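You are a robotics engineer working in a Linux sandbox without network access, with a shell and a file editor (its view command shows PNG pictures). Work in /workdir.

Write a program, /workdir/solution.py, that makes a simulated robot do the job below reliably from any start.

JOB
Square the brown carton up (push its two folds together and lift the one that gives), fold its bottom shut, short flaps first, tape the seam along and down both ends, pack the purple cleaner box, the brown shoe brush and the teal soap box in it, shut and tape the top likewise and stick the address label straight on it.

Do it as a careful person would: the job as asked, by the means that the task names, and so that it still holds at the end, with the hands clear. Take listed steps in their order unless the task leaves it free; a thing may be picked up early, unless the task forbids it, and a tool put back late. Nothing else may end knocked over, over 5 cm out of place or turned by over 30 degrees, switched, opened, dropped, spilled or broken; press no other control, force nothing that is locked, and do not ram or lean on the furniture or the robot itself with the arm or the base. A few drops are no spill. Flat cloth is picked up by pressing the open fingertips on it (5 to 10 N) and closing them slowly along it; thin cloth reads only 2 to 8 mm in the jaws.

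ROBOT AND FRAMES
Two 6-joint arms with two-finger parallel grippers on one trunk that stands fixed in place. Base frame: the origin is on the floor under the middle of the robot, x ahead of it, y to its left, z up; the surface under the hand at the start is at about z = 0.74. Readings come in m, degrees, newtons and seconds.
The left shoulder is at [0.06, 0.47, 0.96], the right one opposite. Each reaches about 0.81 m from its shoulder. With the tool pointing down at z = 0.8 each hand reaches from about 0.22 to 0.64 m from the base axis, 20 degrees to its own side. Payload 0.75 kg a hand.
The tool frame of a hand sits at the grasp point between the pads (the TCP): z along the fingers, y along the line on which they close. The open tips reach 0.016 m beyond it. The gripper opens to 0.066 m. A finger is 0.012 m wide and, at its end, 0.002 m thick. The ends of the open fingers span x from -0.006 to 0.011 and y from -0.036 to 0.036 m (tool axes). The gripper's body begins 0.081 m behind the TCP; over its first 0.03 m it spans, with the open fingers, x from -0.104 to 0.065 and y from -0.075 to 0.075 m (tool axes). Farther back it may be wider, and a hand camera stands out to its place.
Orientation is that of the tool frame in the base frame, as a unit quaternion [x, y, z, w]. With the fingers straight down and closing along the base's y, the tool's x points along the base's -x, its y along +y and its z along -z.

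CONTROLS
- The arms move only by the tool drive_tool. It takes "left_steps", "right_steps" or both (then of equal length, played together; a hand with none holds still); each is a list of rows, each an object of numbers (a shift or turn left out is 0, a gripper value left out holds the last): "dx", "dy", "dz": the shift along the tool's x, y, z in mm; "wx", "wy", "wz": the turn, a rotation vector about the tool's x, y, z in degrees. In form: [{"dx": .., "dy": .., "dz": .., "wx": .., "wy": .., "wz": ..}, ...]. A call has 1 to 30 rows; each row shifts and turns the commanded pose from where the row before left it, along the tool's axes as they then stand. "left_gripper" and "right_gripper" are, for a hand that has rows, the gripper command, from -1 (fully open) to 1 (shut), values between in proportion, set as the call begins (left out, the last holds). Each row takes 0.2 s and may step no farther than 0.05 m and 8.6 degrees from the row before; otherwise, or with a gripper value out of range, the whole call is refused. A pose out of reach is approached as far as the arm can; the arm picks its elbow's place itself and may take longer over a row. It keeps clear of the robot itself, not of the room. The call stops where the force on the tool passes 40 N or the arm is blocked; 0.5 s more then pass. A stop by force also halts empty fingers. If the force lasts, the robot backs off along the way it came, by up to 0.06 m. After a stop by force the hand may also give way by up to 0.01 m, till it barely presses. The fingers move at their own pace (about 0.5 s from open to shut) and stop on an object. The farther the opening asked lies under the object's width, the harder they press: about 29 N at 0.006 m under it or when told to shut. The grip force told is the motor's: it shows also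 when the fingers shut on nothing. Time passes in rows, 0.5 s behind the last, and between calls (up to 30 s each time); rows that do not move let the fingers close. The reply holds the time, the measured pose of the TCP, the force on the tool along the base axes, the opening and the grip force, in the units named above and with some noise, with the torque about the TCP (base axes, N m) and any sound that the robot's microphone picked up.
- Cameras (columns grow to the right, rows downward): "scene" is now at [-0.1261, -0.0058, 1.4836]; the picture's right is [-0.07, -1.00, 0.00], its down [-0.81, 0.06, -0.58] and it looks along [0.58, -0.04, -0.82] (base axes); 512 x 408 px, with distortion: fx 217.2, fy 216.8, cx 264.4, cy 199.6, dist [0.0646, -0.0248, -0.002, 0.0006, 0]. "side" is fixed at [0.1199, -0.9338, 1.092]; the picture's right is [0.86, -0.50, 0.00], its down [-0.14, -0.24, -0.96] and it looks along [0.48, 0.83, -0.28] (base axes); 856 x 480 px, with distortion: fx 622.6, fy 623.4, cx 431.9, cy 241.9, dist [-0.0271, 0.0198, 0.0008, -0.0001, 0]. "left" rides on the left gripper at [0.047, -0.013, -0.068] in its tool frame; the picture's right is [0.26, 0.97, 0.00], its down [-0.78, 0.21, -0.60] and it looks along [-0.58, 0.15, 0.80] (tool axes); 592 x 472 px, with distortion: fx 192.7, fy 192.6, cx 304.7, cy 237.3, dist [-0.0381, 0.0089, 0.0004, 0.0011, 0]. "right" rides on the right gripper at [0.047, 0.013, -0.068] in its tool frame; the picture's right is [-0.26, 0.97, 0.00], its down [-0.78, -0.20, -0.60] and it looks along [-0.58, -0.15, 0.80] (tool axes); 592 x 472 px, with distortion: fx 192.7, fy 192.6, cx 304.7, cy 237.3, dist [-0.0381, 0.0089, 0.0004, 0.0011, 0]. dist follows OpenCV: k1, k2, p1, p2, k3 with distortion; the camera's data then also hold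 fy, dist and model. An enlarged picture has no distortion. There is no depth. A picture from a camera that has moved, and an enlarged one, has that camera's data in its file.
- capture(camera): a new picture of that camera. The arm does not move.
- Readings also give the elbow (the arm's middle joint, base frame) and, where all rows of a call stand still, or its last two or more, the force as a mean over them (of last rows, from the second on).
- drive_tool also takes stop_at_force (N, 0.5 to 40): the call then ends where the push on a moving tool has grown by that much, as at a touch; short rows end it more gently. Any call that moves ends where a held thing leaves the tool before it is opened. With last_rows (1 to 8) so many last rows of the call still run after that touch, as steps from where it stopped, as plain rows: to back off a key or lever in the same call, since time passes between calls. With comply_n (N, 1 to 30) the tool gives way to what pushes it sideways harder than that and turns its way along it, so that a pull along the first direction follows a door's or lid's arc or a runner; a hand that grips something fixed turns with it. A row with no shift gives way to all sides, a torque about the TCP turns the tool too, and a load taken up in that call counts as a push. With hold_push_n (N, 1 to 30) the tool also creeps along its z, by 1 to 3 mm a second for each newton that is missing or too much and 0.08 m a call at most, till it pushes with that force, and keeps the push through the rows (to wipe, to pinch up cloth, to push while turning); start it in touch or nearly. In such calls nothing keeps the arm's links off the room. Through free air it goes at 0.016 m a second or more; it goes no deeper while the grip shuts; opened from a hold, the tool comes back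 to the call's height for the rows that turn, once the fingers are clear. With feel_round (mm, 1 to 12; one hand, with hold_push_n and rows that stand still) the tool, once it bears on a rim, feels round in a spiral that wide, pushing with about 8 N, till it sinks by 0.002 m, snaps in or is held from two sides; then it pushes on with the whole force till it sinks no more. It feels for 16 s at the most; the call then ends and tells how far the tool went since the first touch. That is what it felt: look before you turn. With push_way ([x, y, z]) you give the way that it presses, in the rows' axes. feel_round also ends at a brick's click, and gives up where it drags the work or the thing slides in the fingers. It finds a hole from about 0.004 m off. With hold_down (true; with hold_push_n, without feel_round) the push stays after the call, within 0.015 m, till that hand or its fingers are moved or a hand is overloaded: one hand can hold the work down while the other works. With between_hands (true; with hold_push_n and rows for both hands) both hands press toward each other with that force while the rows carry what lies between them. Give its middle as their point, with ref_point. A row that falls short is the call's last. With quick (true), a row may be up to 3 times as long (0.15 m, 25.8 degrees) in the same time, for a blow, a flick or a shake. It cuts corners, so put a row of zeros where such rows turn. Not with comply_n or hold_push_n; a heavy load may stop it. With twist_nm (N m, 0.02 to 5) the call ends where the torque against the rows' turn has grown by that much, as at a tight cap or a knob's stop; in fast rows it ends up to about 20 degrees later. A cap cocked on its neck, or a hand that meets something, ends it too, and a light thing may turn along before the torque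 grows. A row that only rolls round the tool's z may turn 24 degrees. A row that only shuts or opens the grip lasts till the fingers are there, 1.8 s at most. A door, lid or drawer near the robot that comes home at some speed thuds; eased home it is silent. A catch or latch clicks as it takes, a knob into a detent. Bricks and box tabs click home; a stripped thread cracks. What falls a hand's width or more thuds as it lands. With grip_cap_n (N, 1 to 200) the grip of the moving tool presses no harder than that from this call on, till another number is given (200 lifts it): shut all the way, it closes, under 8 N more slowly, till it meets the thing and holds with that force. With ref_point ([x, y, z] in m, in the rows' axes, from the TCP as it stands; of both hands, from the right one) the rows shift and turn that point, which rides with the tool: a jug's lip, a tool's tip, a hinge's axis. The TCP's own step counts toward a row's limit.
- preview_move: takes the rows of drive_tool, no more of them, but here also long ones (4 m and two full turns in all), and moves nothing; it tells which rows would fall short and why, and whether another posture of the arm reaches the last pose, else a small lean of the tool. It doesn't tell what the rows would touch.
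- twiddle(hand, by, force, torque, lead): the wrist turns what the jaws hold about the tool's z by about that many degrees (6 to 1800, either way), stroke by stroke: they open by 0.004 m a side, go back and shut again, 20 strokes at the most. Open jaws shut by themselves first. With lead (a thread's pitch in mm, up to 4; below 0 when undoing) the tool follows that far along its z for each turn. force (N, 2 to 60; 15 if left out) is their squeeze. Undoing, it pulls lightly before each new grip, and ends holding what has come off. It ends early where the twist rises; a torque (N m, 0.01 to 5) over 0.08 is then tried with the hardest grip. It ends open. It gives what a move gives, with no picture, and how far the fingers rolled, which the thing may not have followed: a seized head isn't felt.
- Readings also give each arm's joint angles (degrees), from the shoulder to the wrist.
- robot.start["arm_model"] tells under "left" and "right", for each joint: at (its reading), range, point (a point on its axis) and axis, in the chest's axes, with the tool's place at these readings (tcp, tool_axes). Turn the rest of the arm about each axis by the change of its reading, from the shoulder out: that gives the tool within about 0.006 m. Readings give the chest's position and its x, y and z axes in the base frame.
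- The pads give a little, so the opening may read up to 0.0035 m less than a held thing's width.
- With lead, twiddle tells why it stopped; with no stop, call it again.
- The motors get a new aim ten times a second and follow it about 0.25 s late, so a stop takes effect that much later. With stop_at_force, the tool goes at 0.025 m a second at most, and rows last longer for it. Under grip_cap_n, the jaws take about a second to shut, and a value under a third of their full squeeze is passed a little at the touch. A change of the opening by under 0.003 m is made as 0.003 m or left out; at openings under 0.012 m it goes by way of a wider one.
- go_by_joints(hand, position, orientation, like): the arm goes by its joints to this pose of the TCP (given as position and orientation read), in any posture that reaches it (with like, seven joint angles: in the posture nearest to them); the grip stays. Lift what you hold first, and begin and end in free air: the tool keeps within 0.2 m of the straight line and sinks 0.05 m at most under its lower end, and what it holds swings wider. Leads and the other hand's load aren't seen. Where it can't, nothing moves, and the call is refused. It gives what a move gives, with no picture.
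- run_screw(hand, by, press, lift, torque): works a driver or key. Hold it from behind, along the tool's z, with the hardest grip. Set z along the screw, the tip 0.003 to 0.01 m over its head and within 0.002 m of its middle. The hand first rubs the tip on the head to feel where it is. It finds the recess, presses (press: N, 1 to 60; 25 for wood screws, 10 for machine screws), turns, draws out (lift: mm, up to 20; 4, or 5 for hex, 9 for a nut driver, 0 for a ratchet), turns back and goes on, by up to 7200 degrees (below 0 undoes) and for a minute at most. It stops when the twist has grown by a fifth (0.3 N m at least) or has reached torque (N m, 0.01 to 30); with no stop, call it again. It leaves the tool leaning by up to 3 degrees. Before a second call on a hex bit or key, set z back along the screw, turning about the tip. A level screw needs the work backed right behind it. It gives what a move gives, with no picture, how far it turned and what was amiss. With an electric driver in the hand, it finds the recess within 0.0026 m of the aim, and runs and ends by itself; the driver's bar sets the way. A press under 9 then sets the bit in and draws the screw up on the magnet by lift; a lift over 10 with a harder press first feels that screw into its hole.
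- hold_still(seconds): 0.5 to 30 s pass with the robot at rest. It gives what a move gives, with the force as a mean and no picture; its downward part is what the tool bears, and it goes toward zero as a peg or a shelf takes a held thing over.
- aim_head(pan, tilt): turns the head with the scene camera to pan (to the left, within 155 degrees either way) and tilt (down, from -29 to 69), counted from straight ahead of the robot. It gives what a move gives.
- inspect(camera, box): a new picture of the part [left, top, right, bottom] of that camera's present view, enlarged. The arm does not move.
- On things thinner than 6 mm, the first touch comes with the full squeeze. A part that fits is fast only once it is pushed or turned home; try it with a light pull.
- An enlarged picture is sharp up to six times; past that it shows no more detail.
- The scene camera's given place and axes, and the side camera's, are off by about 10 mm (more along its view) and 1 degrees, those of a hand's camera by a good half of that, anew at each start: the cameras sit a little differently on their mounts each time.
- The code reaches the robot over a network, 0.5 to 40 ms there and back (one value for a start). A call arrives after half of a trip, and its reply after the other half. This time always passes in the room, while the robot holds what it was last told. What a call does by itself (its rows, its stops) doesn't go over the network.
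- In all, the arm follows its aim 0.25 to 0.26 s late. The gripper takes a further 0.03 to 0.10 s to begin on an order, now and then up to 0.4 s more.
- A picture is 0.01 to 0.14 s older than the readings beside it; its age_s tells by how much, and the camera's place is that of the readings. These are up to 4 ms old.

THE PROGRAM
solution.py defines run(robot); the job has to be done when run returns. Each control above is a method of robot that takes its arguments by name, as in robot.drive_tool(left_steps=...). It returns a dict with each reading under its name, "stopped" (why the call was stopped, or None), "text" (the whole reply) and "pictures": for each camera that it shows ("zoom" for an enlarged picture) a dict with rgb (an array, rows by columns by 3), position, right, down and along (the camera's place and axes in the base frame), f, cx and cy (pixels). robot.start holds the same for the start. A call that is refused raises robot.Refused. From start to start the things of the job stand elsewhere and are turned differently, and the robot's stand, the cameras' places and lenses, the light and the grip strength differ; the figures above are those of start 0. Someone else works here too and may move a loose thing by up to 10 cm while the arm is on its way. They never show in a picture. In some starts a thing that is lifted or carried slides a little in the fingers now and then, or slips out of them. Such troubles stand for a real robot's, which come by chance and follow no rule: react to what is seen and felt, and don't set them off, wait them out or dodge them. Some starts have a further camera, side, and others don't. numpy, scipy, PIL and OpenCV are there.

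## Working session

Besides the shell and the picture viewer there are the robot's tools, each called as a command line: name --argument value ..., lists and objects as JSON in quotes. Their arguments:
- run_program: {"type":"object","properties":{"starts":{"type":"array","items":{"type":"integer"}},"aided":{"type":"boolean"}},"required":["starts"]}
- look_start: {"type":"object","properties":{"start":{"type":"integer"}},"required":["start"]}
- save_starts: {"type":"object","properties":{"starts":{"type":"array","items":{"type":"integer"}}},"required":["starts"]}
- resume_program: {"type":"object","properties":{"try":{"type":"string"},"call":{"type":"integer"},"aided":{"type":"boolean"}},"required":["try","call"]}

Start 0 reads:
time_s: 0.0
left_position: [0.3512, 0.0425, 0.9688]
left_orientation: [0.001, 1.0, 0.007, -0.003]
left_contact_force: [-1.0, 0.8, 0.6]
left_ft_torque: [-0.03, 0.01, 0.03]
left_gripper_width: 0.0661
left_gripper_force: 0.0
left_joint angles: [55.8, 34.9, 0.0, 55.7, 0.0, 90.3, 55.7]
left_elbow: [0.1841, 0.2882, 1.1719]
right_position: [0.4252, -0.3408, 1.014]
right_orientation: [-0.001, 1.0, -0.001, -0.004]
right_contact_force: [-0.6, -1.2, 0.9]
right_ft_torque: [0.0, -0.01, 0.0]
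right_gripper_width: 0.0661
right_gripper_force: 0.0
right_joint angles: [19.4, 6.2, 0.0, 91.0, 0.1, 83.3, 19.3]
right_elbow: [0.147, -0.4389, 1.2521]
chest position: [0.0, -0.0, 0.9599]
chest axes: [[1.0, 0.0, 0.0], [0.0, 1.0, 0.0], [0.0, 0.0, 1.0]]
head pan, tilt: [-4.1, 54.8]
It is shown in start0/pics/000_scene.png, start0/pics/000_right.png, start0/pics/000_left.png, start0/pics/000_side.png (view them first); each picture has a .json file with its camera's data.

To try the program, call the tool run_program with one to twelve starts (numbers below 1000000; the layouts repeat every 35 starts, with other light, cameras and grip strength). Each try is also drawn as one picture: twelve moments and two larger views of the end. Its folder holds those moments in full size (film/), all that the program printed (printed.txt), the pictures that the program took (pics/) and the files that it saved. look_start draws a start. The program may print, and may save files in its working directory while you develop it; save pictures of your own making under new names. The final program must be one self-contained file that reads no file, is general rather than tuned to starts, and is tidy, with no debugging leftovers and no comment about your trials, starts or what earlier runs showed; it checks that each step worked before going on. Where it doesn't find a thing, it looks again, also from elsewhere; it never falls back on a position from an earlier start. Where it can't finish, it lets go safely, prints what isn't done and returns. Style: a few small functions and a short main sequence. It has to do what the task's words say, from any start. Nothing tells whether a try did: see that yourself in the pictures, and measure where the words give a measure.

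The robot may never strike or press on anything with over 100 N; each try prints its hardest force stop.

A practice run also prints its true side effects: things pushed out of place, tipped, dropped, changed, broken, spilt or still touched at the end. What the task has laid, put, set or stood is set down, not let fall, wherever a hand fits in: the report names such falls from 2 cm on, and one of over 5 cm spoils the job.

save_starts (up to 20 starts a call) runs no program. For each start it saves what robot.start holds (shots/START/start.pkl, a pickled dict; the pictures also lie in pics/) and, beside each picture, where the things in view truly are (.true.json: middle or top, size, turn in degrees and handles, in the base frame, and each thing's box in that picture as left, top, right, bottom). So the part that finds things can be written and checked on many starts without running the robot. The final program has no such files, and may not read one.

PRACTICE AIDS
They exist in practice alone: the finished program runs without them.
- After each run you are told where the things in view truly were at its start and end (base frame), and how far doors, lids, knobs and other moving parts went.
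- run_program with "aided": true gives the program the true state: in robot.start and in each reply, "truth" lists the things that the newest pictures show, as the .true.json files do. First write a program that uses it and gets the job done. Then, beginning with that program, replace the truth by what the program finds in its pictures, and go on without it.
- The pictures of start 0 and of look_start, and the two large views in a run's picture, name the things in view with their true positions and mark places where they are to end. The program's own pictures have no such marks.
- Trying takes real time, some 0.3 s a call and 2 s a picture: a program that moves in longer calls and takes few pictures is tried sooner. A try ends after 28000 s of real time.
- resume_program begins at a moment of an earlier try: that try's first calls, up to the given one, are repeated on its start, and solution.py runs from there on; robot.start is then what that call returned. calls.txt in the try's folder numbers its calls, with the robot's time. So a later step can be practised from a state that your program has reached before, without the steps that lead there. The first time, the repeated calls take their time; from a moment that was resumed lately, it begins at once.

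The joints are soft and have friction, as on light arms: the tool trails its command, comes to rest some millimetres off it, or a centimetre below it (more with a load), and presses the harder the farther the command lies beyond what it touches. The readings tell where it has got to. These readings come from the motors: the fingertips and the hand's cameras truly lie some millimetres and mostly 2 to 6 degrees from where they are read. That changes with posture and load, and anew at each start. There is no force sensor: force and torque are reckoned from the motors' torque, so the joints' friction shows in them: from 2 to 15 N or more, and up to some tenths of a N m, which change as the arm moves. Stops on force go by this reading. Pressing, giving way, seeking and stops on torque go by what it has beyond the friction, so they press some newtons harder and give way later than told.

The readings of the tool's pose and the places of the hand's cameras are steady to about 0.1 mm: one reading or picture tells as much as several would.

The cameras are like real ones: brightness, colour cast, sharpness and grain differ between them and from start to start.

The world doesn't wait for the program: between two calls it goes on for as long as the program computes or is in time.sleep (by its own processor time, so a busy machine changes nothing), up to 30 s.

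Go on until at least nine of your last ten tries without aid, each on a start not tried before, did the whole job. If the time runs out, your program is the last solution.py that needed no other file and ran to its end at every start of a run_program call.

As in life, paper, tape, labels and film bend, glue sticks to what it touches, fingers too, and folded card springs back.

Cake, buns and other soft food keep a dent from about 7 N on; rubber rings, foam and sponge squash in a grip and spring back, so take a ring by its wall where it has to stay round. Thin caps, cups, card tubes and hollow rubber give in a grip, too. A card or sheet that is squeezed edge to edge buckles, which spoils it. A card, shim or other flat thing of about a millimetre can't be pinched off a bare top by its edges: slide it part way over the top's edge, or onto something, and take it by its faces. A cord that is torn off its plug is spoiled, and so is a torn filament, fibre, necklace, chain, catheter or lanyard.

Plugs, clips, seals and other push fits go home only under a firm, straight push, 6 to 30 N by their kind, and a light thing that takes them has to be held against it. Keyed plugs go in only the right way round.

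```bash
cd /workdir; ls -laR . | head -50; nproc; free -g; python3 -c "import numpy, scipy, cv2, PIL; print(numpy.__version__, scipy.__version__, cv2.__version__, PIL.__version__)"; python3 --version
```

```text
.:
total 16
drwxr-xr-x  4 agent agent 4096 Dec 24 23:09 .
drwxr-xr-x 22 root  root  4096 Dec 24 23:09 ..
drwxr-xr-x  2 agent agent 4096 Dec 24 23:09 pics
drwxr-xr-x  3 agent agent 4096 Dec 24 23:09 start0

./pics:
total 8
drwxr-xr-x 2 agent agent 4096 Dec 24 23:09 .
drwxr-xr-x 4 agent agent 4096 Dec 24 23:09 ..

./start0:
total 12
drwxr-xr-x 3 agent agent 4096 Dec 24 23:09 .
drwxr-xr-x 4 agent agent 4096 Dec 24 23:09 ..
drwxr-xr-x 2 agent agent 4096 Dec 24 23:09 pics

./start0/pics:
total 1628
drwxr-xr-x 2 agent agent   4096 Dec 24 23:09 .
drwxr-xr-x 3 agent agent   4096 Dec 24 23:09 ..
-rw-r--r-- 1 agent agent    273 Jan  1  1970 000_left.json
-rw-r--r-- 1 agent agent 441054 Jan  1  1970 000_left.png
-rw-r--r-- 1 agent agent    278 Jan  1  1970 000_right.json
-rw-r--r-- 1 agent agent 354784 Jan  1  1970 000_right.png
-rw-r--r-- 1 agent agent    279 Jan  1  1970 000_scene.json
-rw-r--r-- 1 agent agent 252624 Jan  1  1970 000_scene.png
-rw-r--r-- 1 agent agent    276 Jan  1  1970 000_side.json
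-rw-r--r-- 1 agent agent 588395 Jan  1  1970 000_side.png
2
               total        used        free      shared  buff/cache   available
Mem:               3           0           3           0           0           3
Swap:              0           0           0
2.3.5 1.16.1 4.12.0 12.3.0
Python 3.13.15
```

View /workdir/start0/pics/000_scene.png

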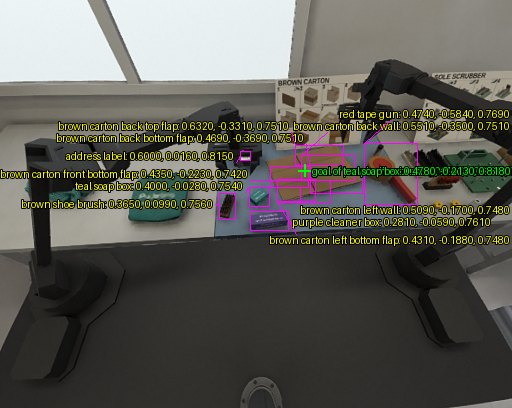

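View /workdir/start0/pics/000_side.png

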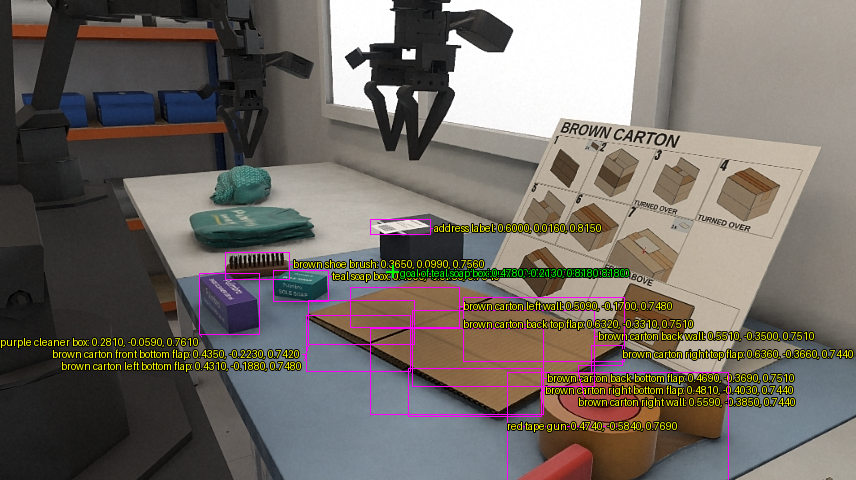

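View /workdir/start0/pics/000_left.png

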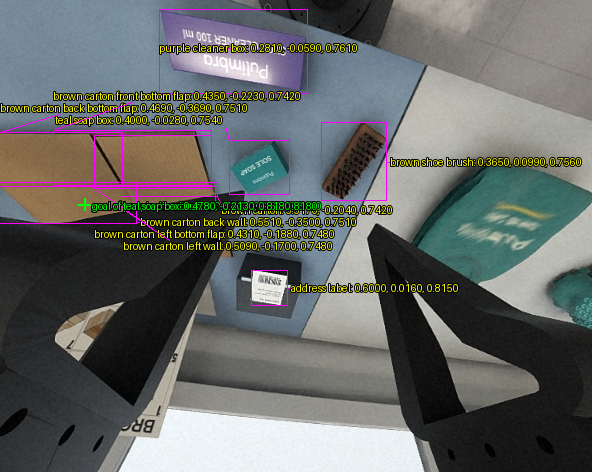

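View /workdir/start0/pics/000_right.png

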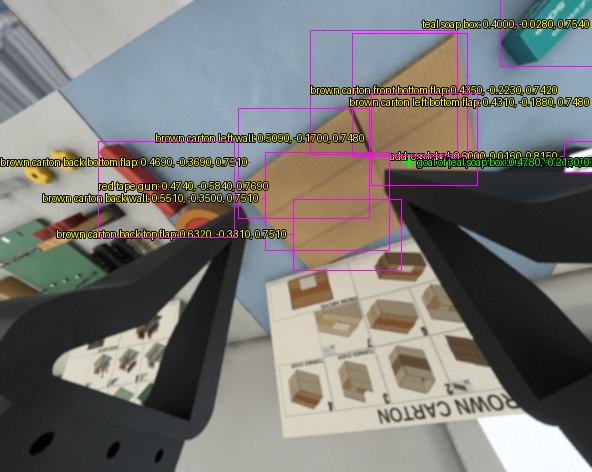

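save_starts --starts '[0,1,2,3,4,5,6,7,8,9,10,11,12,13,14,15,16,17,18,19]'

```text
shots/0: start.pkl, pics/000_scene.true.json, pics/000_right.true.json, pics/000_left.true.json, pics/000_side.true.json
shots/1: start.pkl, pics/000_scene.true.json, pics/000_right.true.json, pics/000_left.true.json, pics/000_side.true.json
shots/2: start.pkl, pics/000_scene.true.json, pics/000_right.true.json, pics/000_left.true.json, pics/000_side.true.json
shots/3: start.pkl, pics/000_scene.true.json, pics/000_right.true.json, pics/000_left.true.json, pics/000_side.true.json
shots/4: start.pkl, pics/000_scene.true.json, pics/000_right.true.json, pics/000_left.true.json, pics/000_side.true.json
shots/5: start.pkl, pics/000_scene.true.json, pics/000_right.true.json, pics/000_left.true.json, pics/000_side.true.json
shots/6: start.pkl, pics/000_scene.true.json, pics/000_right.true.json, pics/000_left.true.json, pics/000_side.true.json
shots/7: start.pkl, pics/000_scene.true.json, pics/000_right.true.json, pics/000_left.true.json, pics/000_side.true.json
shots/8: start.pkl, pics/000_scene.true.json, pics/000_right.true.json, pics/000_left.true.json, pics/000_side.true.json
shots/9: start.pkl, pics/000_scene.true.json, pics/000_right.true.json, pics/000_left.true.json, pics/000_side.true.json
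shots/10: start.pkl, pics/000_scene.true.json, pics/000_right.true.json, pics/000_left.true.json, pics/000_side.true.json
shots/11: start.pkl, pics/000_scene.true.json, pics/000_right.true.json, pics/000_left.true.json, pics/000_side.true.json
shots/12: start.pkl, pics/000_scene.true.json, pics/000_right.true.json, pics/000_left.true.json, pics/000_side.true.json
shots/13: start.pkl, pics/000_scene.true.json, pics/000_right.true.json, pics/000_left.true.json, pics/000_side.true.json
shots/14: start.pkl, pics/000_scene.true.json, pics/000_right.true.json, pics/000_left.true.json, pics/000_side.true.json
shots/15: start.pkl, pics/000_scene.true.json, pics/000_right.true.json, pics/000_left.true.json, pics/000_side.true.json
shots/16: start.pkl, pics/000_scene.true.json, pics/000_right.true.json, pics/000_left.true.json, pics/000_side.true.json
shots/17: start.pkl, pics/000_scene.true.json, pics/000_right.true.json, pics/000_left.true.json, pics/000_side.true.json
shots/18: start.pkl, pics/000_scene.true.json, pics/000_right.true.json, pics/000_left.true.json, pics/000_side.true.json
shots/19: start.pkl, pics/000_scene.true.json, pics/000_right.true.json, pics/000_left.true.json, pics/000_side.true.json
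```

```bash
cd /workdir; cat start0/pics/*.json; ls -R . | head -60
```

```text
{"position": [0.304, 0.0293, 1.0362], "right": [-0.2542, 0.967, 0.014], "down": [0.7804, 0.1966, 0.5935], "along": [0.5712, 0.1618, -0.8047], "f": 192.7, "cx": 304.7, "cy": 237.3, "fy": 192.6, "dist": [-0.0381, 0.0089, 0.0004, 0.0011, 0], "model": "radial", "age_s": 0.029}{"position": [0.3785, -0.3282, 1.0826], "right": [0.2543, 0.9671, -0.0058], "down": [0.7815, -0.202, 0.5903], "along": [0.5697, -0.1547, -0.8072], "f": 192.7, "cx": 304.7, "cy": 237.3, "fy": 192.6, "dist": [-0.0381, 0.0089, 0.0004, 0.0011, 0], "model": "radial", "age_s": 0.037}{"position": [-0.1261, -0.0058, 1.4836], "right": [-0.0709, -0.9975, 0.0], "down": [-0.8149, 0.0579, -0.5767], "along": [0.5753, -0.0409, -0.8169], "f": 217.2, "cx": 264.4, "cy": 199.6, "fy": 216.8, "dist": [0.0646, -0.0248, -0.002, 0.0006, 0], "model": "radial", "age_s": 0.045}{"position": [0.1199, -0.9338, 1.092], "right": [0.8636, -0.5042, 0.0], "down": [-0.1398, -0.2394, -0.9608], "along": [0.4845, 0.8297, -0.2772], "f": 622.6, "cx": 431.9, "cy": 241.9, "fy": 623.4, "dist": [-0.0271, 0.0198, 0.0008, -0.0001, 0], "model": "radial", "age_s": 0.09}.:
pics
shots
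start0

./pics:

./shots:
0
1
10
11
12
13
14
15
16
17
18
19
2
3
4
5
6
7
8
9

./shots/0:
pics
start.pkl

./shots/0/pics:
000_left.json
000_left.png
000_left.true.json
000_right.json
000_right.png
000_right.true.json
000_scene.json
000_scene.png
000_scene.true.json
000_side.json
000_side.png
000_side.true.json

./shots/1:
pics
start.pkl

./shots/1/pics:
000_left.json
000_left.png
000_left.true.json
000_right.json
000_right.png
000_right.true.json
000_scene.json
000_scene.png
```

```bash
cd /workdir; python3 -c "
import pickle,json
s=pickle.load(open('shots/0/start.pkl','rb'))
for k,v in s.items():
    if k=='pictures':
        for c,p in v.items(): print(c,{a:(b.shape if hasattr(b,'shape') and b.ndim==3 else b) for a,b in p.items()})
    else: print(k,':',v)
"; for c in scene side left right; do echo $c; cat shots/0/pics/000_$c.true.json; echo; done
```

```text
stopped : None
text : time_s: 0.0
left_position: [0.3512, 0.0425, 0.9688]
left_orientation: [0.001, 1.0, 0.007, -0.003]
left_contact_force: [-1.0, 0.8, 0.6]
left_ft_torque: [-0.03, 0.01, 0.03]
left_gripper_width: 0.0661
left_gripper_force: 0.0
left_joint angles: [55.8, 34.9, 0.0, 55.7, 0.0, 90.3, 55.7]
left_elbow: [0.1841, 0.2882, 1.1719]
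right_position: [0.4252, -0.3408, 1.014]
right_orientation: [-0.001, 1.0, -0.001, -0.004]
right_contact_force: [-0.6, -1.2, 0.9]
right_ft_torque: [0.0, -0.01, 0.0]
right_gripper_width: 0.0661
right_gripper_force: 0.0
right_joint angles: [19.4, 6.2, 0.0, 91.0, 0.1, 83.3, 19.3]
right_elbow: [0.147, -0.4389, 1.2521]
chest position: [0.0, -0.0, 0.9599]
chest axes: [[1.0, 0.0, 0.0], [0.0, 1.0, 0.0], [0.0, 0.0, 1.0]]
head pan, tilt: [-4.1, 54.8]
time_s : 0.0
left_position : [0.3512, 0.0425, 0.9688]
left_orientation : [0.001, 1.0, 0.007, -0.003]
left_contact_force : [-1.0, 0.8, 0.6]
left_ft_torque : [-0.03, 0.01, 0.03]
left_gripper_width : 0.0661
left_gripper_force : 0.0
left_joint angles : [55.8, 34.9, 0.0, 55.7, 0.0, 90.3, 55.7]
left_elbow : [0.1841, 0.2882, 1.1719]
right_position : [0.4252, -0.3408, 1.014]
right_orientation : [-0.001, 1.0, -0.001, -0.004]
right_contact_force : [-0.6, -1.2, 0.9]
right_ft_torque : [0.0, -0.01, 0.0]
right_gripper_width : 0.0661
right_gripper_force : 0.0
right_joint angles : [19.4, 6.2, 0.0, 91.0, 0.1, 83.3, 19.3]
right_elbow : [0.147, -0.4389, 1.2521]
chest position : [0.0, -0.0, 0.9599]
chest axes : [[1.0, 0.0, 0.0], [0.0, 1.0, 0.0], [0.0, 0.0, 1.0]]
head pan, tilt : [-4.1, 54.8]
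scene {'position': array([-0.1261, -0.0058,  1.4836]), 'right': array([-0.0709, -0.9975,  0.    ]), 'down': array([-0.8149,  0.0579, -0.5767]), 'along': array([ 0.5753, -0.0409, -0.8169]), 'f': 217.2, 'cx': 264.4, 'cy': 199.6, 'fy': 216.8, 'dist': array([ 0.0646, -0.0248, -0.002 ,  0.0006,  0.    ]), 'model': 'radial', 'age_s': 0.045, 'rgb': (408, 512, 3)}
right {'position': array([ 0.3785, -0.3282,  1.0826]), 'right': array([ 0.2543,  0.9671, -0.0058]), 'down': array([ 0.7815, -0.202 ,  0.5903]), 'along': array([ 0.5697, -0.1547, -0.8072]), 'f': 192.7, 'cx': 304.7, 'cy': 237.3, 'fy': 192.6, 'dist': array([-0.0381,  0.0089,  0.0004,  0.0011,  0.    ]), 'model': 'radial', 'age_s': 0.037, 'rgb': (472, 592, 3)}
left {'position': array([0.304 , 0.0293, 1.0362]), 'right': array([-0.2542,  0.967 ,  0.014 ]), 'down': array([0.7804, 0.1966, 0.5935]), 'along': array([ 0.5712,  0.1618, -0.8047]), 'f': 192.7, 'cx': 304.7, 'cy': 237.3, 'fy': 192.6, 'dist': array([-0.0381,  0.0089,  0.0004,  0.0011,  0.    ]), 'model': 'radial', 'age_s': 0.029, 'rgb': (472, 592, 3)}
side {'position': array([ 0.1199, -0.9338,  1.092 ]), 'right': array([ 0.8636, -0.5042,  0.    ]), 'down': array([-0.1398, -0.2394, -0.9608]), 'along': array([ 0.4845,  0.8297, -0.2772]), 'f': 622.6, 'cx': 431.9, 'cy': 241.9, 'fy': 623.4, 'dist': array([-0.0271,  0.0198,  0.0008, -0.0001,  0.    ]), 'model': 'radial', 'age_s': 0.09, 'rgb': (480, 856, 3)}
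arm_model : {'left': {'at': [55.76, 34.92, 0.0, 55.71, -0.04, 90.29, 55.66], 'range': [[-175.0, 175.0], [-104.0, 70.0], [0.0, 0.0], [2.0, 178.0], [-175.0, 175.0], [-105.0, 126.0], [-175.0, 175.0]], 'point': [[0.06, 0.47, -0.048], [0.06, 0.47, 0.0], [0.06, 0.47, 0.0], [0.1841, 0.2877, 0.2119], [0.2966, 0.1223, 0.2097], [0.3529, 0.0397, 0.2086], [0.352, 0.0411, 0.1039]], 'axis': [[0.0, 0.0, -1.0], [0.8267, 0.5627, 0.0], [0.0, 0.0, 0.0], [0.8267, 0.5627, 0.0], [-0.5627, 0.8266, 0.011], [0.8267, 0.5627, 0.0007], [0.0085, -0.0137, 0.9999]], 'slides': [False, False, False, False, False, False, False], 'tcp': [0.3513, 0.0424, 0.0089], 'tool_axes': [[-1.0, 0.0009, 0.0077], [0.001, 0.9999, 0.0137], [-0.0077, 0.0137, -0.9999]]}, 'right': {'at': [19.44, 6.25, 0.0, 91.03, 0.06, 83.32, 19.25], 'range': [[-175.0, 175.0], [-104.0, 70.0], [0.0, 0.0], [2.0, 178.0], [-175.0, 175.0], [-105.0, 126.0], [-175.0, 175.0]], 'point': [[0.06, -0.47, -0.0481], [0.06, -0.47, 0.0], [0.06, -0.47, 0.0], [0.1466, -0.4394, 0.2917], [0.3337, -0.3734, 0.2664], [0.4272, -0.3404, 0.2538], [0.4262, -0.3407, 0.149]], 'axis': [[0.0, 0.0, 1.0], [-0.3327, 0.943, 0.0], [0.0, 0.0, 0.0], [-0.3327, 0.943, 0.0], [0.9354, 0.3301, -0.1266], [-0.3326, 0.9431, 0.0011], [-0.0102, -0.0024, -0.9999]], 'slides': [False, False, False, False, False, False, False], 'tcp': [0.4253, -0.3409, 0.054], 'tool_axes': [[-1.0, -0.0023, 0.0094], [-0.0023, 1.0, -0.0024], [-0.0094, -0.0024, -1.0]]}}
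scene
{"time_s": 0.0, "things": [{"name": "brown carton", "centre": [0.517, -0.204, 0.742], "size": [0.22, 0.091, 0.004], "yaw": -77.0, "tilt": 0, "foot_top_z": [0.74, 0.743]}, {"name": "purple cleaner box", "centre": [0.281, -0.059, 0.761], "size": [0.135, 0.042, 0.042], "yaw": -85.0, "tilt": 0, "foot_top_z": [0.74, 0.782], "box": [250, 211, 288, 230]}, {"name": "brown carton inside", "top": [0.478, -0.213, 0.818], "size": [0.208, 0.138], "yaw": -77.0}, {"name": "brown shoe brush", "centre": [0.365, 0.099, 0.756], "size": [0.104, 0.04, 0.033], "yaw": -15.0, "tilt": 0, "foot_top_z": [0.74, 0.773], "box": [219, 193, 235, 219]}, {"name": "teal soap box", "centre": [0.4, -0.028, 0.754], "size": [0.07, 0.045, 0.028], "yaw": -51.0, "tilt": 0, "foot_top_z": [0.74, 0.768], "box": [249, 187, 269, 206]}, {"name": "address label", "centre": [0.6, 0.016, 0.815], "size": [0.06, 0.09, 0.0], "yaw": -89.0, "tilt": 0, "foot_top_z": [0.814, 0.816], "box": [240, 151, 250, 160]}, {"name": "brown carton back bottom flap", "centre": [0.469, -0.369, 0.751], "handles": [[0.448, -0.411, 0.751]], "moves": "turns", "axis": [0.23, -0.97, 0.0], "pivot": [0.506, -0.361, 0.751], "now": 0.0, "shut_open": [90.0, 0.0], "box": [310, 169, 362, 193]}, {"name": "brown carton right bottom flap", "centre": [0.481, -0.403, 0.744], "handles": [[0.446, -0.386, 0.744]], "moves": "turns", "axis": [-0.23, 0.97, -0.03], "pivot": [0.518, -0.394, 0.744], "now": -0.0, "shut_open": [90.0, 0.0]}, {"name": "brown carton back wall", "centre": [0.551, -0.35, 0.751], "moves": "turns", "axis": [-0.97, -0.23, 0.0], "pivot": [0.576, -0.457, 0.749], "now": 178.0, "shut_open": [90.0, 0.0], "box": [301, 155, 354, 180]}, {"name": "brown carton front bottom flap", "centre": [0.435, -0.223, 0.742], "handles": [[0.398, -0.195, 0.742]],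 "moves": "turns", "axis": [-0.23, 0.97, 0.0], "pivot": [0.472, -0.215, 0.742], "now": 0.0, "shut_open": [90.0, 0.0], "box": [277, 180, 330, 202]}, {"name": "brown carton right wall", "centre": [0.559, -0.385, 0.744], "moves": "turns", "axis": [-0.97, -0.23, 0.0], "pivot": [0.542, -0.311, 0.743], "now": 2.0, "shut_open": [90.0, 0.0]}, {"name": "brown carton left bottom flap", "centre": [0.431, -0.188, 0.748], "handles": [[0.407, -0.218, 0.749]], "moves": "turns", "axis": [0.23, -0.97, 0.03], "pivot": [0.468, -0.179, 0.748], "now": 0.0, "shut_open": [90.0, 0.0], "box": [277, 179, 315, 201]}, {"name": "brown carton left wall", "centre": [0.509, -0.17, 0.748], "moves": "turns", "axis": [-0.97, -0.23, 0.0], "pivot": [0.526, -0.243, 0.749], "now": 2.0, "shut_open": [90.0, 0.0], "box": [270, 166, 308, 187]}, {"name": "brown carton back top flap", "centre": [0.632, -0.331, 0.751], "handles": [[0.661, -0.325, 0.751]], "moves": "turns", "axis": [-0.23, 0.97, 0.0], "pivot": [0.595, -0.34, 0.751], "now": 0.0, "shut_open": [90.0, 0.0], "box": [295, 145, 343, 165]}, {"name": "brown carton right top flap", "centre": [0.636, -0.366, 0.744], "handles": [[0.665, -0.36, 0.744]], "moves": "turns", "axis": [0.23, -0.97, 0.03], "pivot": [0.599, -0.375, 0.744], "now": -0.0, "shut_open": [90.0, 0.0]}, {"name": "red tape gun", "centre": [0.474, -0.584, 0.769], "size": [0.307, 0.125, 0.058], "yaw": 11.0, "tilt": 0, "foot_top_z": [0.74, 0.798], "handles": [[0.386, -0.619, 0.769]], "box": [364, 143, 417, 204]}]}
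side
{"time_s": 0.0, "things": [{"name": "brown carton", "centre": [0.517, -0.204, 0.742], "size": [0.22, 0.091, 0.004], "yaw": -77.0, "tilt": 0, "foot_top_z": [0.74, 0.743]}, {"name": "purple cleaner box", "centre": [0.281, -0.059, 0.761], "size": [0.135, 0.042, 0.042], "yaw": -85.0, "tilt": 0, "foot_top_z": [0.74, 0.782], "box": [199, 273, 259, 334]}, {"name": "brown carton inside", "top": [0.478, -0.213, 0.818], "size": [0.208, 0.138], "yaw": -77.0}, {"name": "brown shoe brush", "centre": [0.365, 0.099, 0.756], "size": [0.104, 0.04, 0.033], "yaw": -15.0, "tilt": 0, "foot_top_z": [0.74, 0.773], "box": [225, 252, 289, 279]}, {"name": "teal soap box", "centre": [0.4, -0.028, 0.754], "size": [0.07, 0.045, 0.028], "yaw": -51.0, "tilt": 0, "foot_top_z": [0.74, 0.768], "box": [273, 270, 328, 301]}, {"name": "address label", "centre": [0.6, 0.016, 0.815], "size": [0.06, 0.09, 0.0], "yaw": -89.0, "tilt": 0, "foot_top_z": [0.814, 0.816], "box": [370, 219, 430, 234]}, {"name": "brown carton back bottom flap", "centre": [0.469, -0.369, 0.751], "handles": [[0.448, -0.411, 0.751]], "moves": "turns", "axis": [0.23, -0.97, 0.0], "pivot": [0.506, -0.361, 0.751], "now": 0.0, "shut_open": [90.0, 0.0], "box": [370, 328, 543, 414]}, {"name": "brown carton right bottom flap", "centre": [0.481, -0.403, 0.744], "handles": [[0.446, -0.386, 0.744]], "moves": "turns", "axis": [-0.23, 0.97, -0.03], "pivot": [0.518, -0.394, 0.744], "now": -0.0, "shut_open": [90.0, 0.0], "box": [408, 368, 541, 416]}, {"name": "brown carton back wall", "centre": [0.551, -0.35, 0.751], "moves": "turns", "axis": [-0.97, -0.23, 0.0], "pivot": [0.576, -0.457, 0.749], "now": 178.0, "shut_open": [90.0, 0.0], "box": [412, 310, 594, 386]}, {"name": "brown carton front bottom flap", "centre": [0.435, -0.223, 0.742], "handles":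 [[0.398, -0.195, 0.742]], "moves": "turns", "axis": [-0.23, 0.97, 0.0], "pivot": [0.472, -0.215, 0.742], "now": 0.0, "shut_open": [90.0, 0.0], "box": [306, 315, 410, 371]}, {"name": "brown carton right wall", "centre": [0.559, -0.385, 0.744], "moves": "turns", "axis": [-0.97, -0.23, 0.0], "pivot": [0.542, -0.311, 0.743], "now": 2.0, "shut_open": [90.0, 0.0], "box": [578, 365, 591, 372]}, {"name": "brown carton left bottom flap", "centre": [0.431, -0.188, 0.748], "handles": [[0.407, -0.218, 0.749]], "moves": "turns", "axis": [0.23, -0.97, 0.03], "pivot": [0.468, -0.179, 0.748], "now": 0.0, "shut_open": [90.0, 0.0], "box": [308, 300, 414, 344]}, {"name": "brown carton left wall", "centre": [0.509, -0.17, 0.748], "moves": "turns", "axis": [-0.97, -0.23, 0.0], "pivot": [0.526, -0.243, 0.749], "now": 2.0, "shut_open": [90.0, 0.0], "box": [350, 287, 459, 327]}, {"name": "brown carton back top flap", "centre": [0.632, -0.331, 0.751], "handles": [[0.661, -0.325, 0.751]], "moves": "turns", "axis": [-0.23, 0.97, 0.0], "pivot": [0.595, -0.34, 0.751], "now": 0.0, "shut_open": [90.0, 0.0], "box": [463, 297, 624, 361]}, {"name": "brown carton right top flap", "centre": [0.636, -0.366, 0.744], "handles": [[0.665, -0.36, 0.744]], "moves": "turns", "axis": [0.23, -0.97, 0.03], "pivot": [0.599, -0.375, 0.744], "now": -0.0, "shut_open": [90.0, 0.0], "box": [591, 345, 622, 365]}, {"name": "red tape gun", "centre": [0.474, -0.584, 0.769], "size": [0.307, 0.125, 0.058], "yaw": 11.0, "tilt": 0, "foot_top_z": [0.74, 0.798], "handles": [[0.386, -0.619, 0.769]], "box": [507, 372, 728, 486]}]}
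left
{"time_s": 0.0, "things": [{"name": "brown carton", "centre": [0.517, -0.204, 0.742], "size": [0.22, 0.091, 0.004], "yaw": -77.0, "tilt": 0, "foot_top_z": [0.74, 0.743], "box": [121, 182, 217, 196]}, {"name": "purple cleaner box", "centre": [0.281, -0.059, 0.761], "size": [0.135, 0.042, 0.042], "yaw": -85.0, "tilt": 0, "foot_top_z": [0.74, 0.782], "box": [159, 9, 307, 93]}, {"name": "brown carton inside", "top": [0.478, -0.213, 0.818], "size": [0.208, 0.138], "yaw": -77.0}, {"name": "brown shoe brush", "centre": [0.365, 0.099, 0.756], "size": [0.104, 0.04, 0.033], "yaw": -15.0, "tilt": 0, "foot_top_z": [0.74, 0.773], "box": [321, 122, 386, 200]}, {"name": "teal soap box", "centre": [0.4, -0.028, 0.754], "size": [0.07, 0.045, 0.028], "yaw": -51.0, "tilt": 0, "foot_top_z": [0.74, 0.768], "box": [229, 140, 289, 194]}, {"name": "address label", "centre": [0.6, 0.016, 0.815], "size": [0.06, 0.09, 0.0], "yaw": -89.0, "tilt": 0, "foot_top_z": [0.814, 0.816], "box": [251, 270, 287, 305]}, {"name": "brown carton back bottom flap", "centre": [0.469, -0.369, 0.751], "handles": [[0.448, -0.411, 0.751]], "moves": "turns", "axis": [0.23, -0.97, 0.0], "pivot": [0.506, -0.361, 0.751], "now": 0.0, "shut_open": [90.0, 0.0], "box": [-4, 132, 122, 186]}, {"name": "brown carton right bottom flap", "centre": [0.481, -0.403, 0.744], "handles": [[0.446, -0.386, 0.744]], "moves": "turns", "axis": [-0.23, 0.97, -0.03], "pivot": [0.518, -0.394, 0.744], "now": -0.0, "shut_open": [90.0, 0.0]}, {"name": "brown carton back wall", "centre": [0.551, -0.35, 0.751], "moves": "turns", "axis": [-0.97, -0.23, 0.0], "pivot": [0.576, -0.457, 0.749], "now": 178.0, "shut_open": [90.0, 0.0], "box": [-3, 182, 136, 223]}, {"name": "brown carton front bottom flap", "centre": [0.435, -0.223, 0.742], "handles": [[0.398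, -0.195, 0.742]], "moves": "turns", "axis": [-0.23, 0.97, 0.0], "pivot": [0.472, -0.215, 0.742], "now": 0.0, "shut_open": [90.0, 0.0], "box": [53, 130, 211, 185]}, {"name": "brown carton right wall", "centre": [0.559, -0.385, 0.744], "moves": "turns", "axis": [-0.97, -0.23, 0.0], "pivot": [0.542, -0.311, 0.743], "now": 2.0, "shut_open": [90.0, 0.0]}, {"name": "brown carton left bottom flap", "centre": [0.431, -0.188, 0.748], "handles": [[0.407, -0.218, 0.749]], "moves": "turns", "axis": [0.23, -0.97, 0.03], "pivot": [0.468, -0.179, 0.748], "now": 0.0, "shut_open": [90.0, 0.0], "box": [94, 135, 211, 188]}, {"name": "brown carton left wall", "centre": [0.509, -0.17, 0.748], "moves": "turns", "axis": [-0.97, -0.23, 0.0], "pivot": [0.526, -0.243, 0.749], "now": 2.0, "shut_open": [90.0, 0.0], "box": [123, 186, 215, 209]}, {"name": "brown carton back top flap", "centre": [0.632, -0.331, 0.751], "handles": [[0.661, -0.325, 0.751]], "moves": "turns", "axis": [-0.23, 0.97, 0.0], "pivot": [0.595, -0.34, 0.751], "now": 0.0, "shut_open": [90.0, 0.0]}, {"name": "brown carton right top flap", "centre": [0.636, -0.366, 0.744], "handles": [[0.665, -0.36, 0.744]], "moves": "turns", "axis": [0.23, -0.97, 0.03], "pivot": [0.599, -0.375, 0.744], "now": -0.0, "shut_open": [90.0, 0.0]}, {"name": "red tape gun", "centre": [0.474, -0.584, 0.769], "size": [0.307, 0.125, 0.058], "yaw": 11.0, "tilt": 0, "foot_top_z": [0.74, 0.798], "handles": [[0.386, -0.619, 0.769]]}]}
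right
{"time_s": 0.0, "things": [{"name": "brown carton", "centre": [0.517, -0.204, 0.742], "size": [0.22, 0.091, 0.004], "yaw": -77.0, "tilt": 0, "foot_top_z": [0.74, 0.743]}, {"name": "purple cleaner box", "centre": [0.281, -0.059, 0.761], "size": [0.135, 0.042, 0.042], "yaw": -85.0, "tilt": 0, "foot_top_z": [0.74, 0.782]}, {"name": "brown carton inside", "top": [0.478, -0.213, 0.818], "size": [0.208, 0.138], "yaw": -77.0}, {"name": "brown shoe brush", "centre": [0.365, 0.099, 0.756], "size": [0.104, 0.04, 0.033], "yaw": -15.0, "tilt": 0, "foot_top_z": [0.74, 0.773]}, {"name": "teal soap box", "centre": [0.4, -0.028, 0.754], "size": [0.07, 0.045, 0.028], "yaw": -51.0, "tilt": 0, "foot_top_z": [0.74, 0.768], "box": [500, -23, 623, 66]}, {"name": "address label", "centre": [0.6, 0.016, 0.815], "size": [0.06, 0.09, 0.0], "yaw": -89.0, "tilt": 0, "foot_top_z": [0.814, 0.816], "box": [564, 141, 617, 172]}, {"name": "brown carton back bottom flap", "centre": [0.469, -0.369, 0.751], "handles": [[0.448, -0.411, 0.751]], "moves": "turns", "axis": [0.23, -0.97, 0.0], "pivot": [0.506, -0.361, 0.751], "now": 0.0, "shut_open": [90.0, 0.0], "box": [238, 108, 369, 218]}, {"name": "brown carton right bottom flap", "centre": [0.481, -0.403, 0.744], "handles": [[0.446, -0.386, 0.744]], "moves": "turns", "axis": [-0.23, 0.97, -0.03], "pivot": [0.518, -0.394, 0.744], "now": -0.0, "shut_open": [90.0, 0.0]}, {"name": "brown carton back wall", "centre": [0.551, -0.35, 0.751], "moves": "turns", "axis": [-0.97, -0.23, 0.0], "pivot": [0.576, -0.457, 0.749], "now": 178.0, "shut_open": [90.0, 0.0], "box": [265, 152, 389, 250]}, {"name": "brown carton front bottom flap", "centre": [0.435, -0.223, 0.742], "handles": [[0.398, -0.195, 0.742]], "moves": "turns", "axis": [-0.23, 0.97, 0.0], "pivot": [0.472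, -0.215, 0.742], "now": 0.0, "shut_open": [90.0, 0.0], "box": [310, 30, 457, 154]}, {"name": "brown carton right wall", "centre": [0.559, -0.385, 0.744], "moves": "turns", "axis": [-0.97, -0.23, 0.0], "pivot": [0.542, -0.311, 0.743], "now": 2.0, "shut_open": [90.0, 0.0]}, {"name": "brown carton left bottom flap", "centre": [0.431, -0.188, 0.748], "handles": [[0.407, -0.218, 0.749]], "moves": "turns", "axis": [0.23, -0.97, 0.03], "pivot": [0.468, -0.179, 0.748], "now": 0.0, "shut_open": [90.0, 0.0], "box": [352, 33, 467, 156]}, {"name": "brown carton left wall", "centre": [0.509, -0.17, 0.748], "moves": "turns", "axis": [-0.97, -0.23, 0.0], "pivot": [0.526, -0.243, 0.749], "now": 2.0, "shut_open": [90.0, 0.0], "box": [371, 93, 477, 185]}, {"name": "brown carton back top flap", "centre": [0.632, -0.331, 0.751], "handles": [[0.661, -0.325, 0.751]], "moves": "turns", "axis": [-0.23, 0.97, 0.0], "pivot": [0.595, -0.34, 0.751], "now": 0.0, "shut_open": [90.0, 0.0], "box": [293, 199, 401, 270]}, {"name": "brown carton right top flap", "centre": [0.636, -0.366, 0.744], "handles": [[0.665, -0.36, 0.744]], "moves": "turns", "axis": [0.23, -0.97, 0.03], "pivot": [0.599, -0.375, 0.744], "now": -0.0, "shut_open": [90.0, 0.0]}, {"name": "red tape gun", "centre": [0.474, -0.584, 0.769], "size": [0.307, 0.125, 0.058], "yaw": 11.0, "tilt": 0, "foot_top_z": [0.74, 0.798], "handles": [[0.386, -0.619, 0.769]], "box": [98, 141, 234, 237]}]}
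```

save_starts --starts '[20,21,22,23,24,25,26,27,28,29,30,31,32,33,34]'

```text
shots/20: start.pkl, pics/000_scene.true.json, pics/000_right.true.json, pics/000_left.true.json, pics/000_side.true.json
shots/21: start.pkl, pics/000_scene.true.json, pics/000_right.true.json, pics/000_left.true.json, pics/000_side.true.json
shots/22: start.pkl, pics/000_scene.true.json, pics/000_right.true.json, pics/000_left.true.json, pics/000_side.true.json
shots/23: start.pkl, pics/000_scene.true.json, pics/000_right.true.json, pics/000_left.true.json, pics/000_side.true.json
shots/24: start.pkl, pics/000_scene.true.json, pics/000_right.true.json, pics/000_left.true.json, pics/000_side.true.json
shots/25: start.pkl, pics/000_scene.true.json, pics/000_right.true.json, pics/000_left.true.json, pics/000_side.true.json
shots/26: start.pkl, pics/000_scene.true.json, pics/000_right.true.json, pics/000_left.true.json, pics/000_side.true.json
shots/27: start.pkl, pics/000_scene.true.json, pics/000_right.true.json, pics/000_left.true.json, pics/000_side.true.json
shots/28: start.pkl, pics/000_scene.true.json, pics/000_right.true.json, pics/000_left.true.json, pics/000_side.true.json
shots/29: start.pkl, pics/000_scene.true.json, pics/000_right.true.json, pics/000_left.true.json, pics/000_side.true.json
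shots/30: start.pkl, pics/000_scene.true.json, pics/000_right.true.json, pics/000_left.true.json, pics/000_side.true.json
shots/31: start.pkl, pics/000_scene.true.json, pics/000_right.true.json, pics/000_left.true.json, pics/000_side.true.json
shots/32: start.pkl, pics/000_scene.true.json, pics/000_right.true.json, pics/000_left.true.json, pics/000_side.true.json
shots/33: start.pkl, pics/000_scene.true.json, pics/000_right.true.json, pics/000_left.true.json, pics/000_side.true.json
shots/34: start.pkl, pics/000_scene.true.json, pics/000_right.true.json, pics/000_left.true.json, pics/000_side.true.json
```

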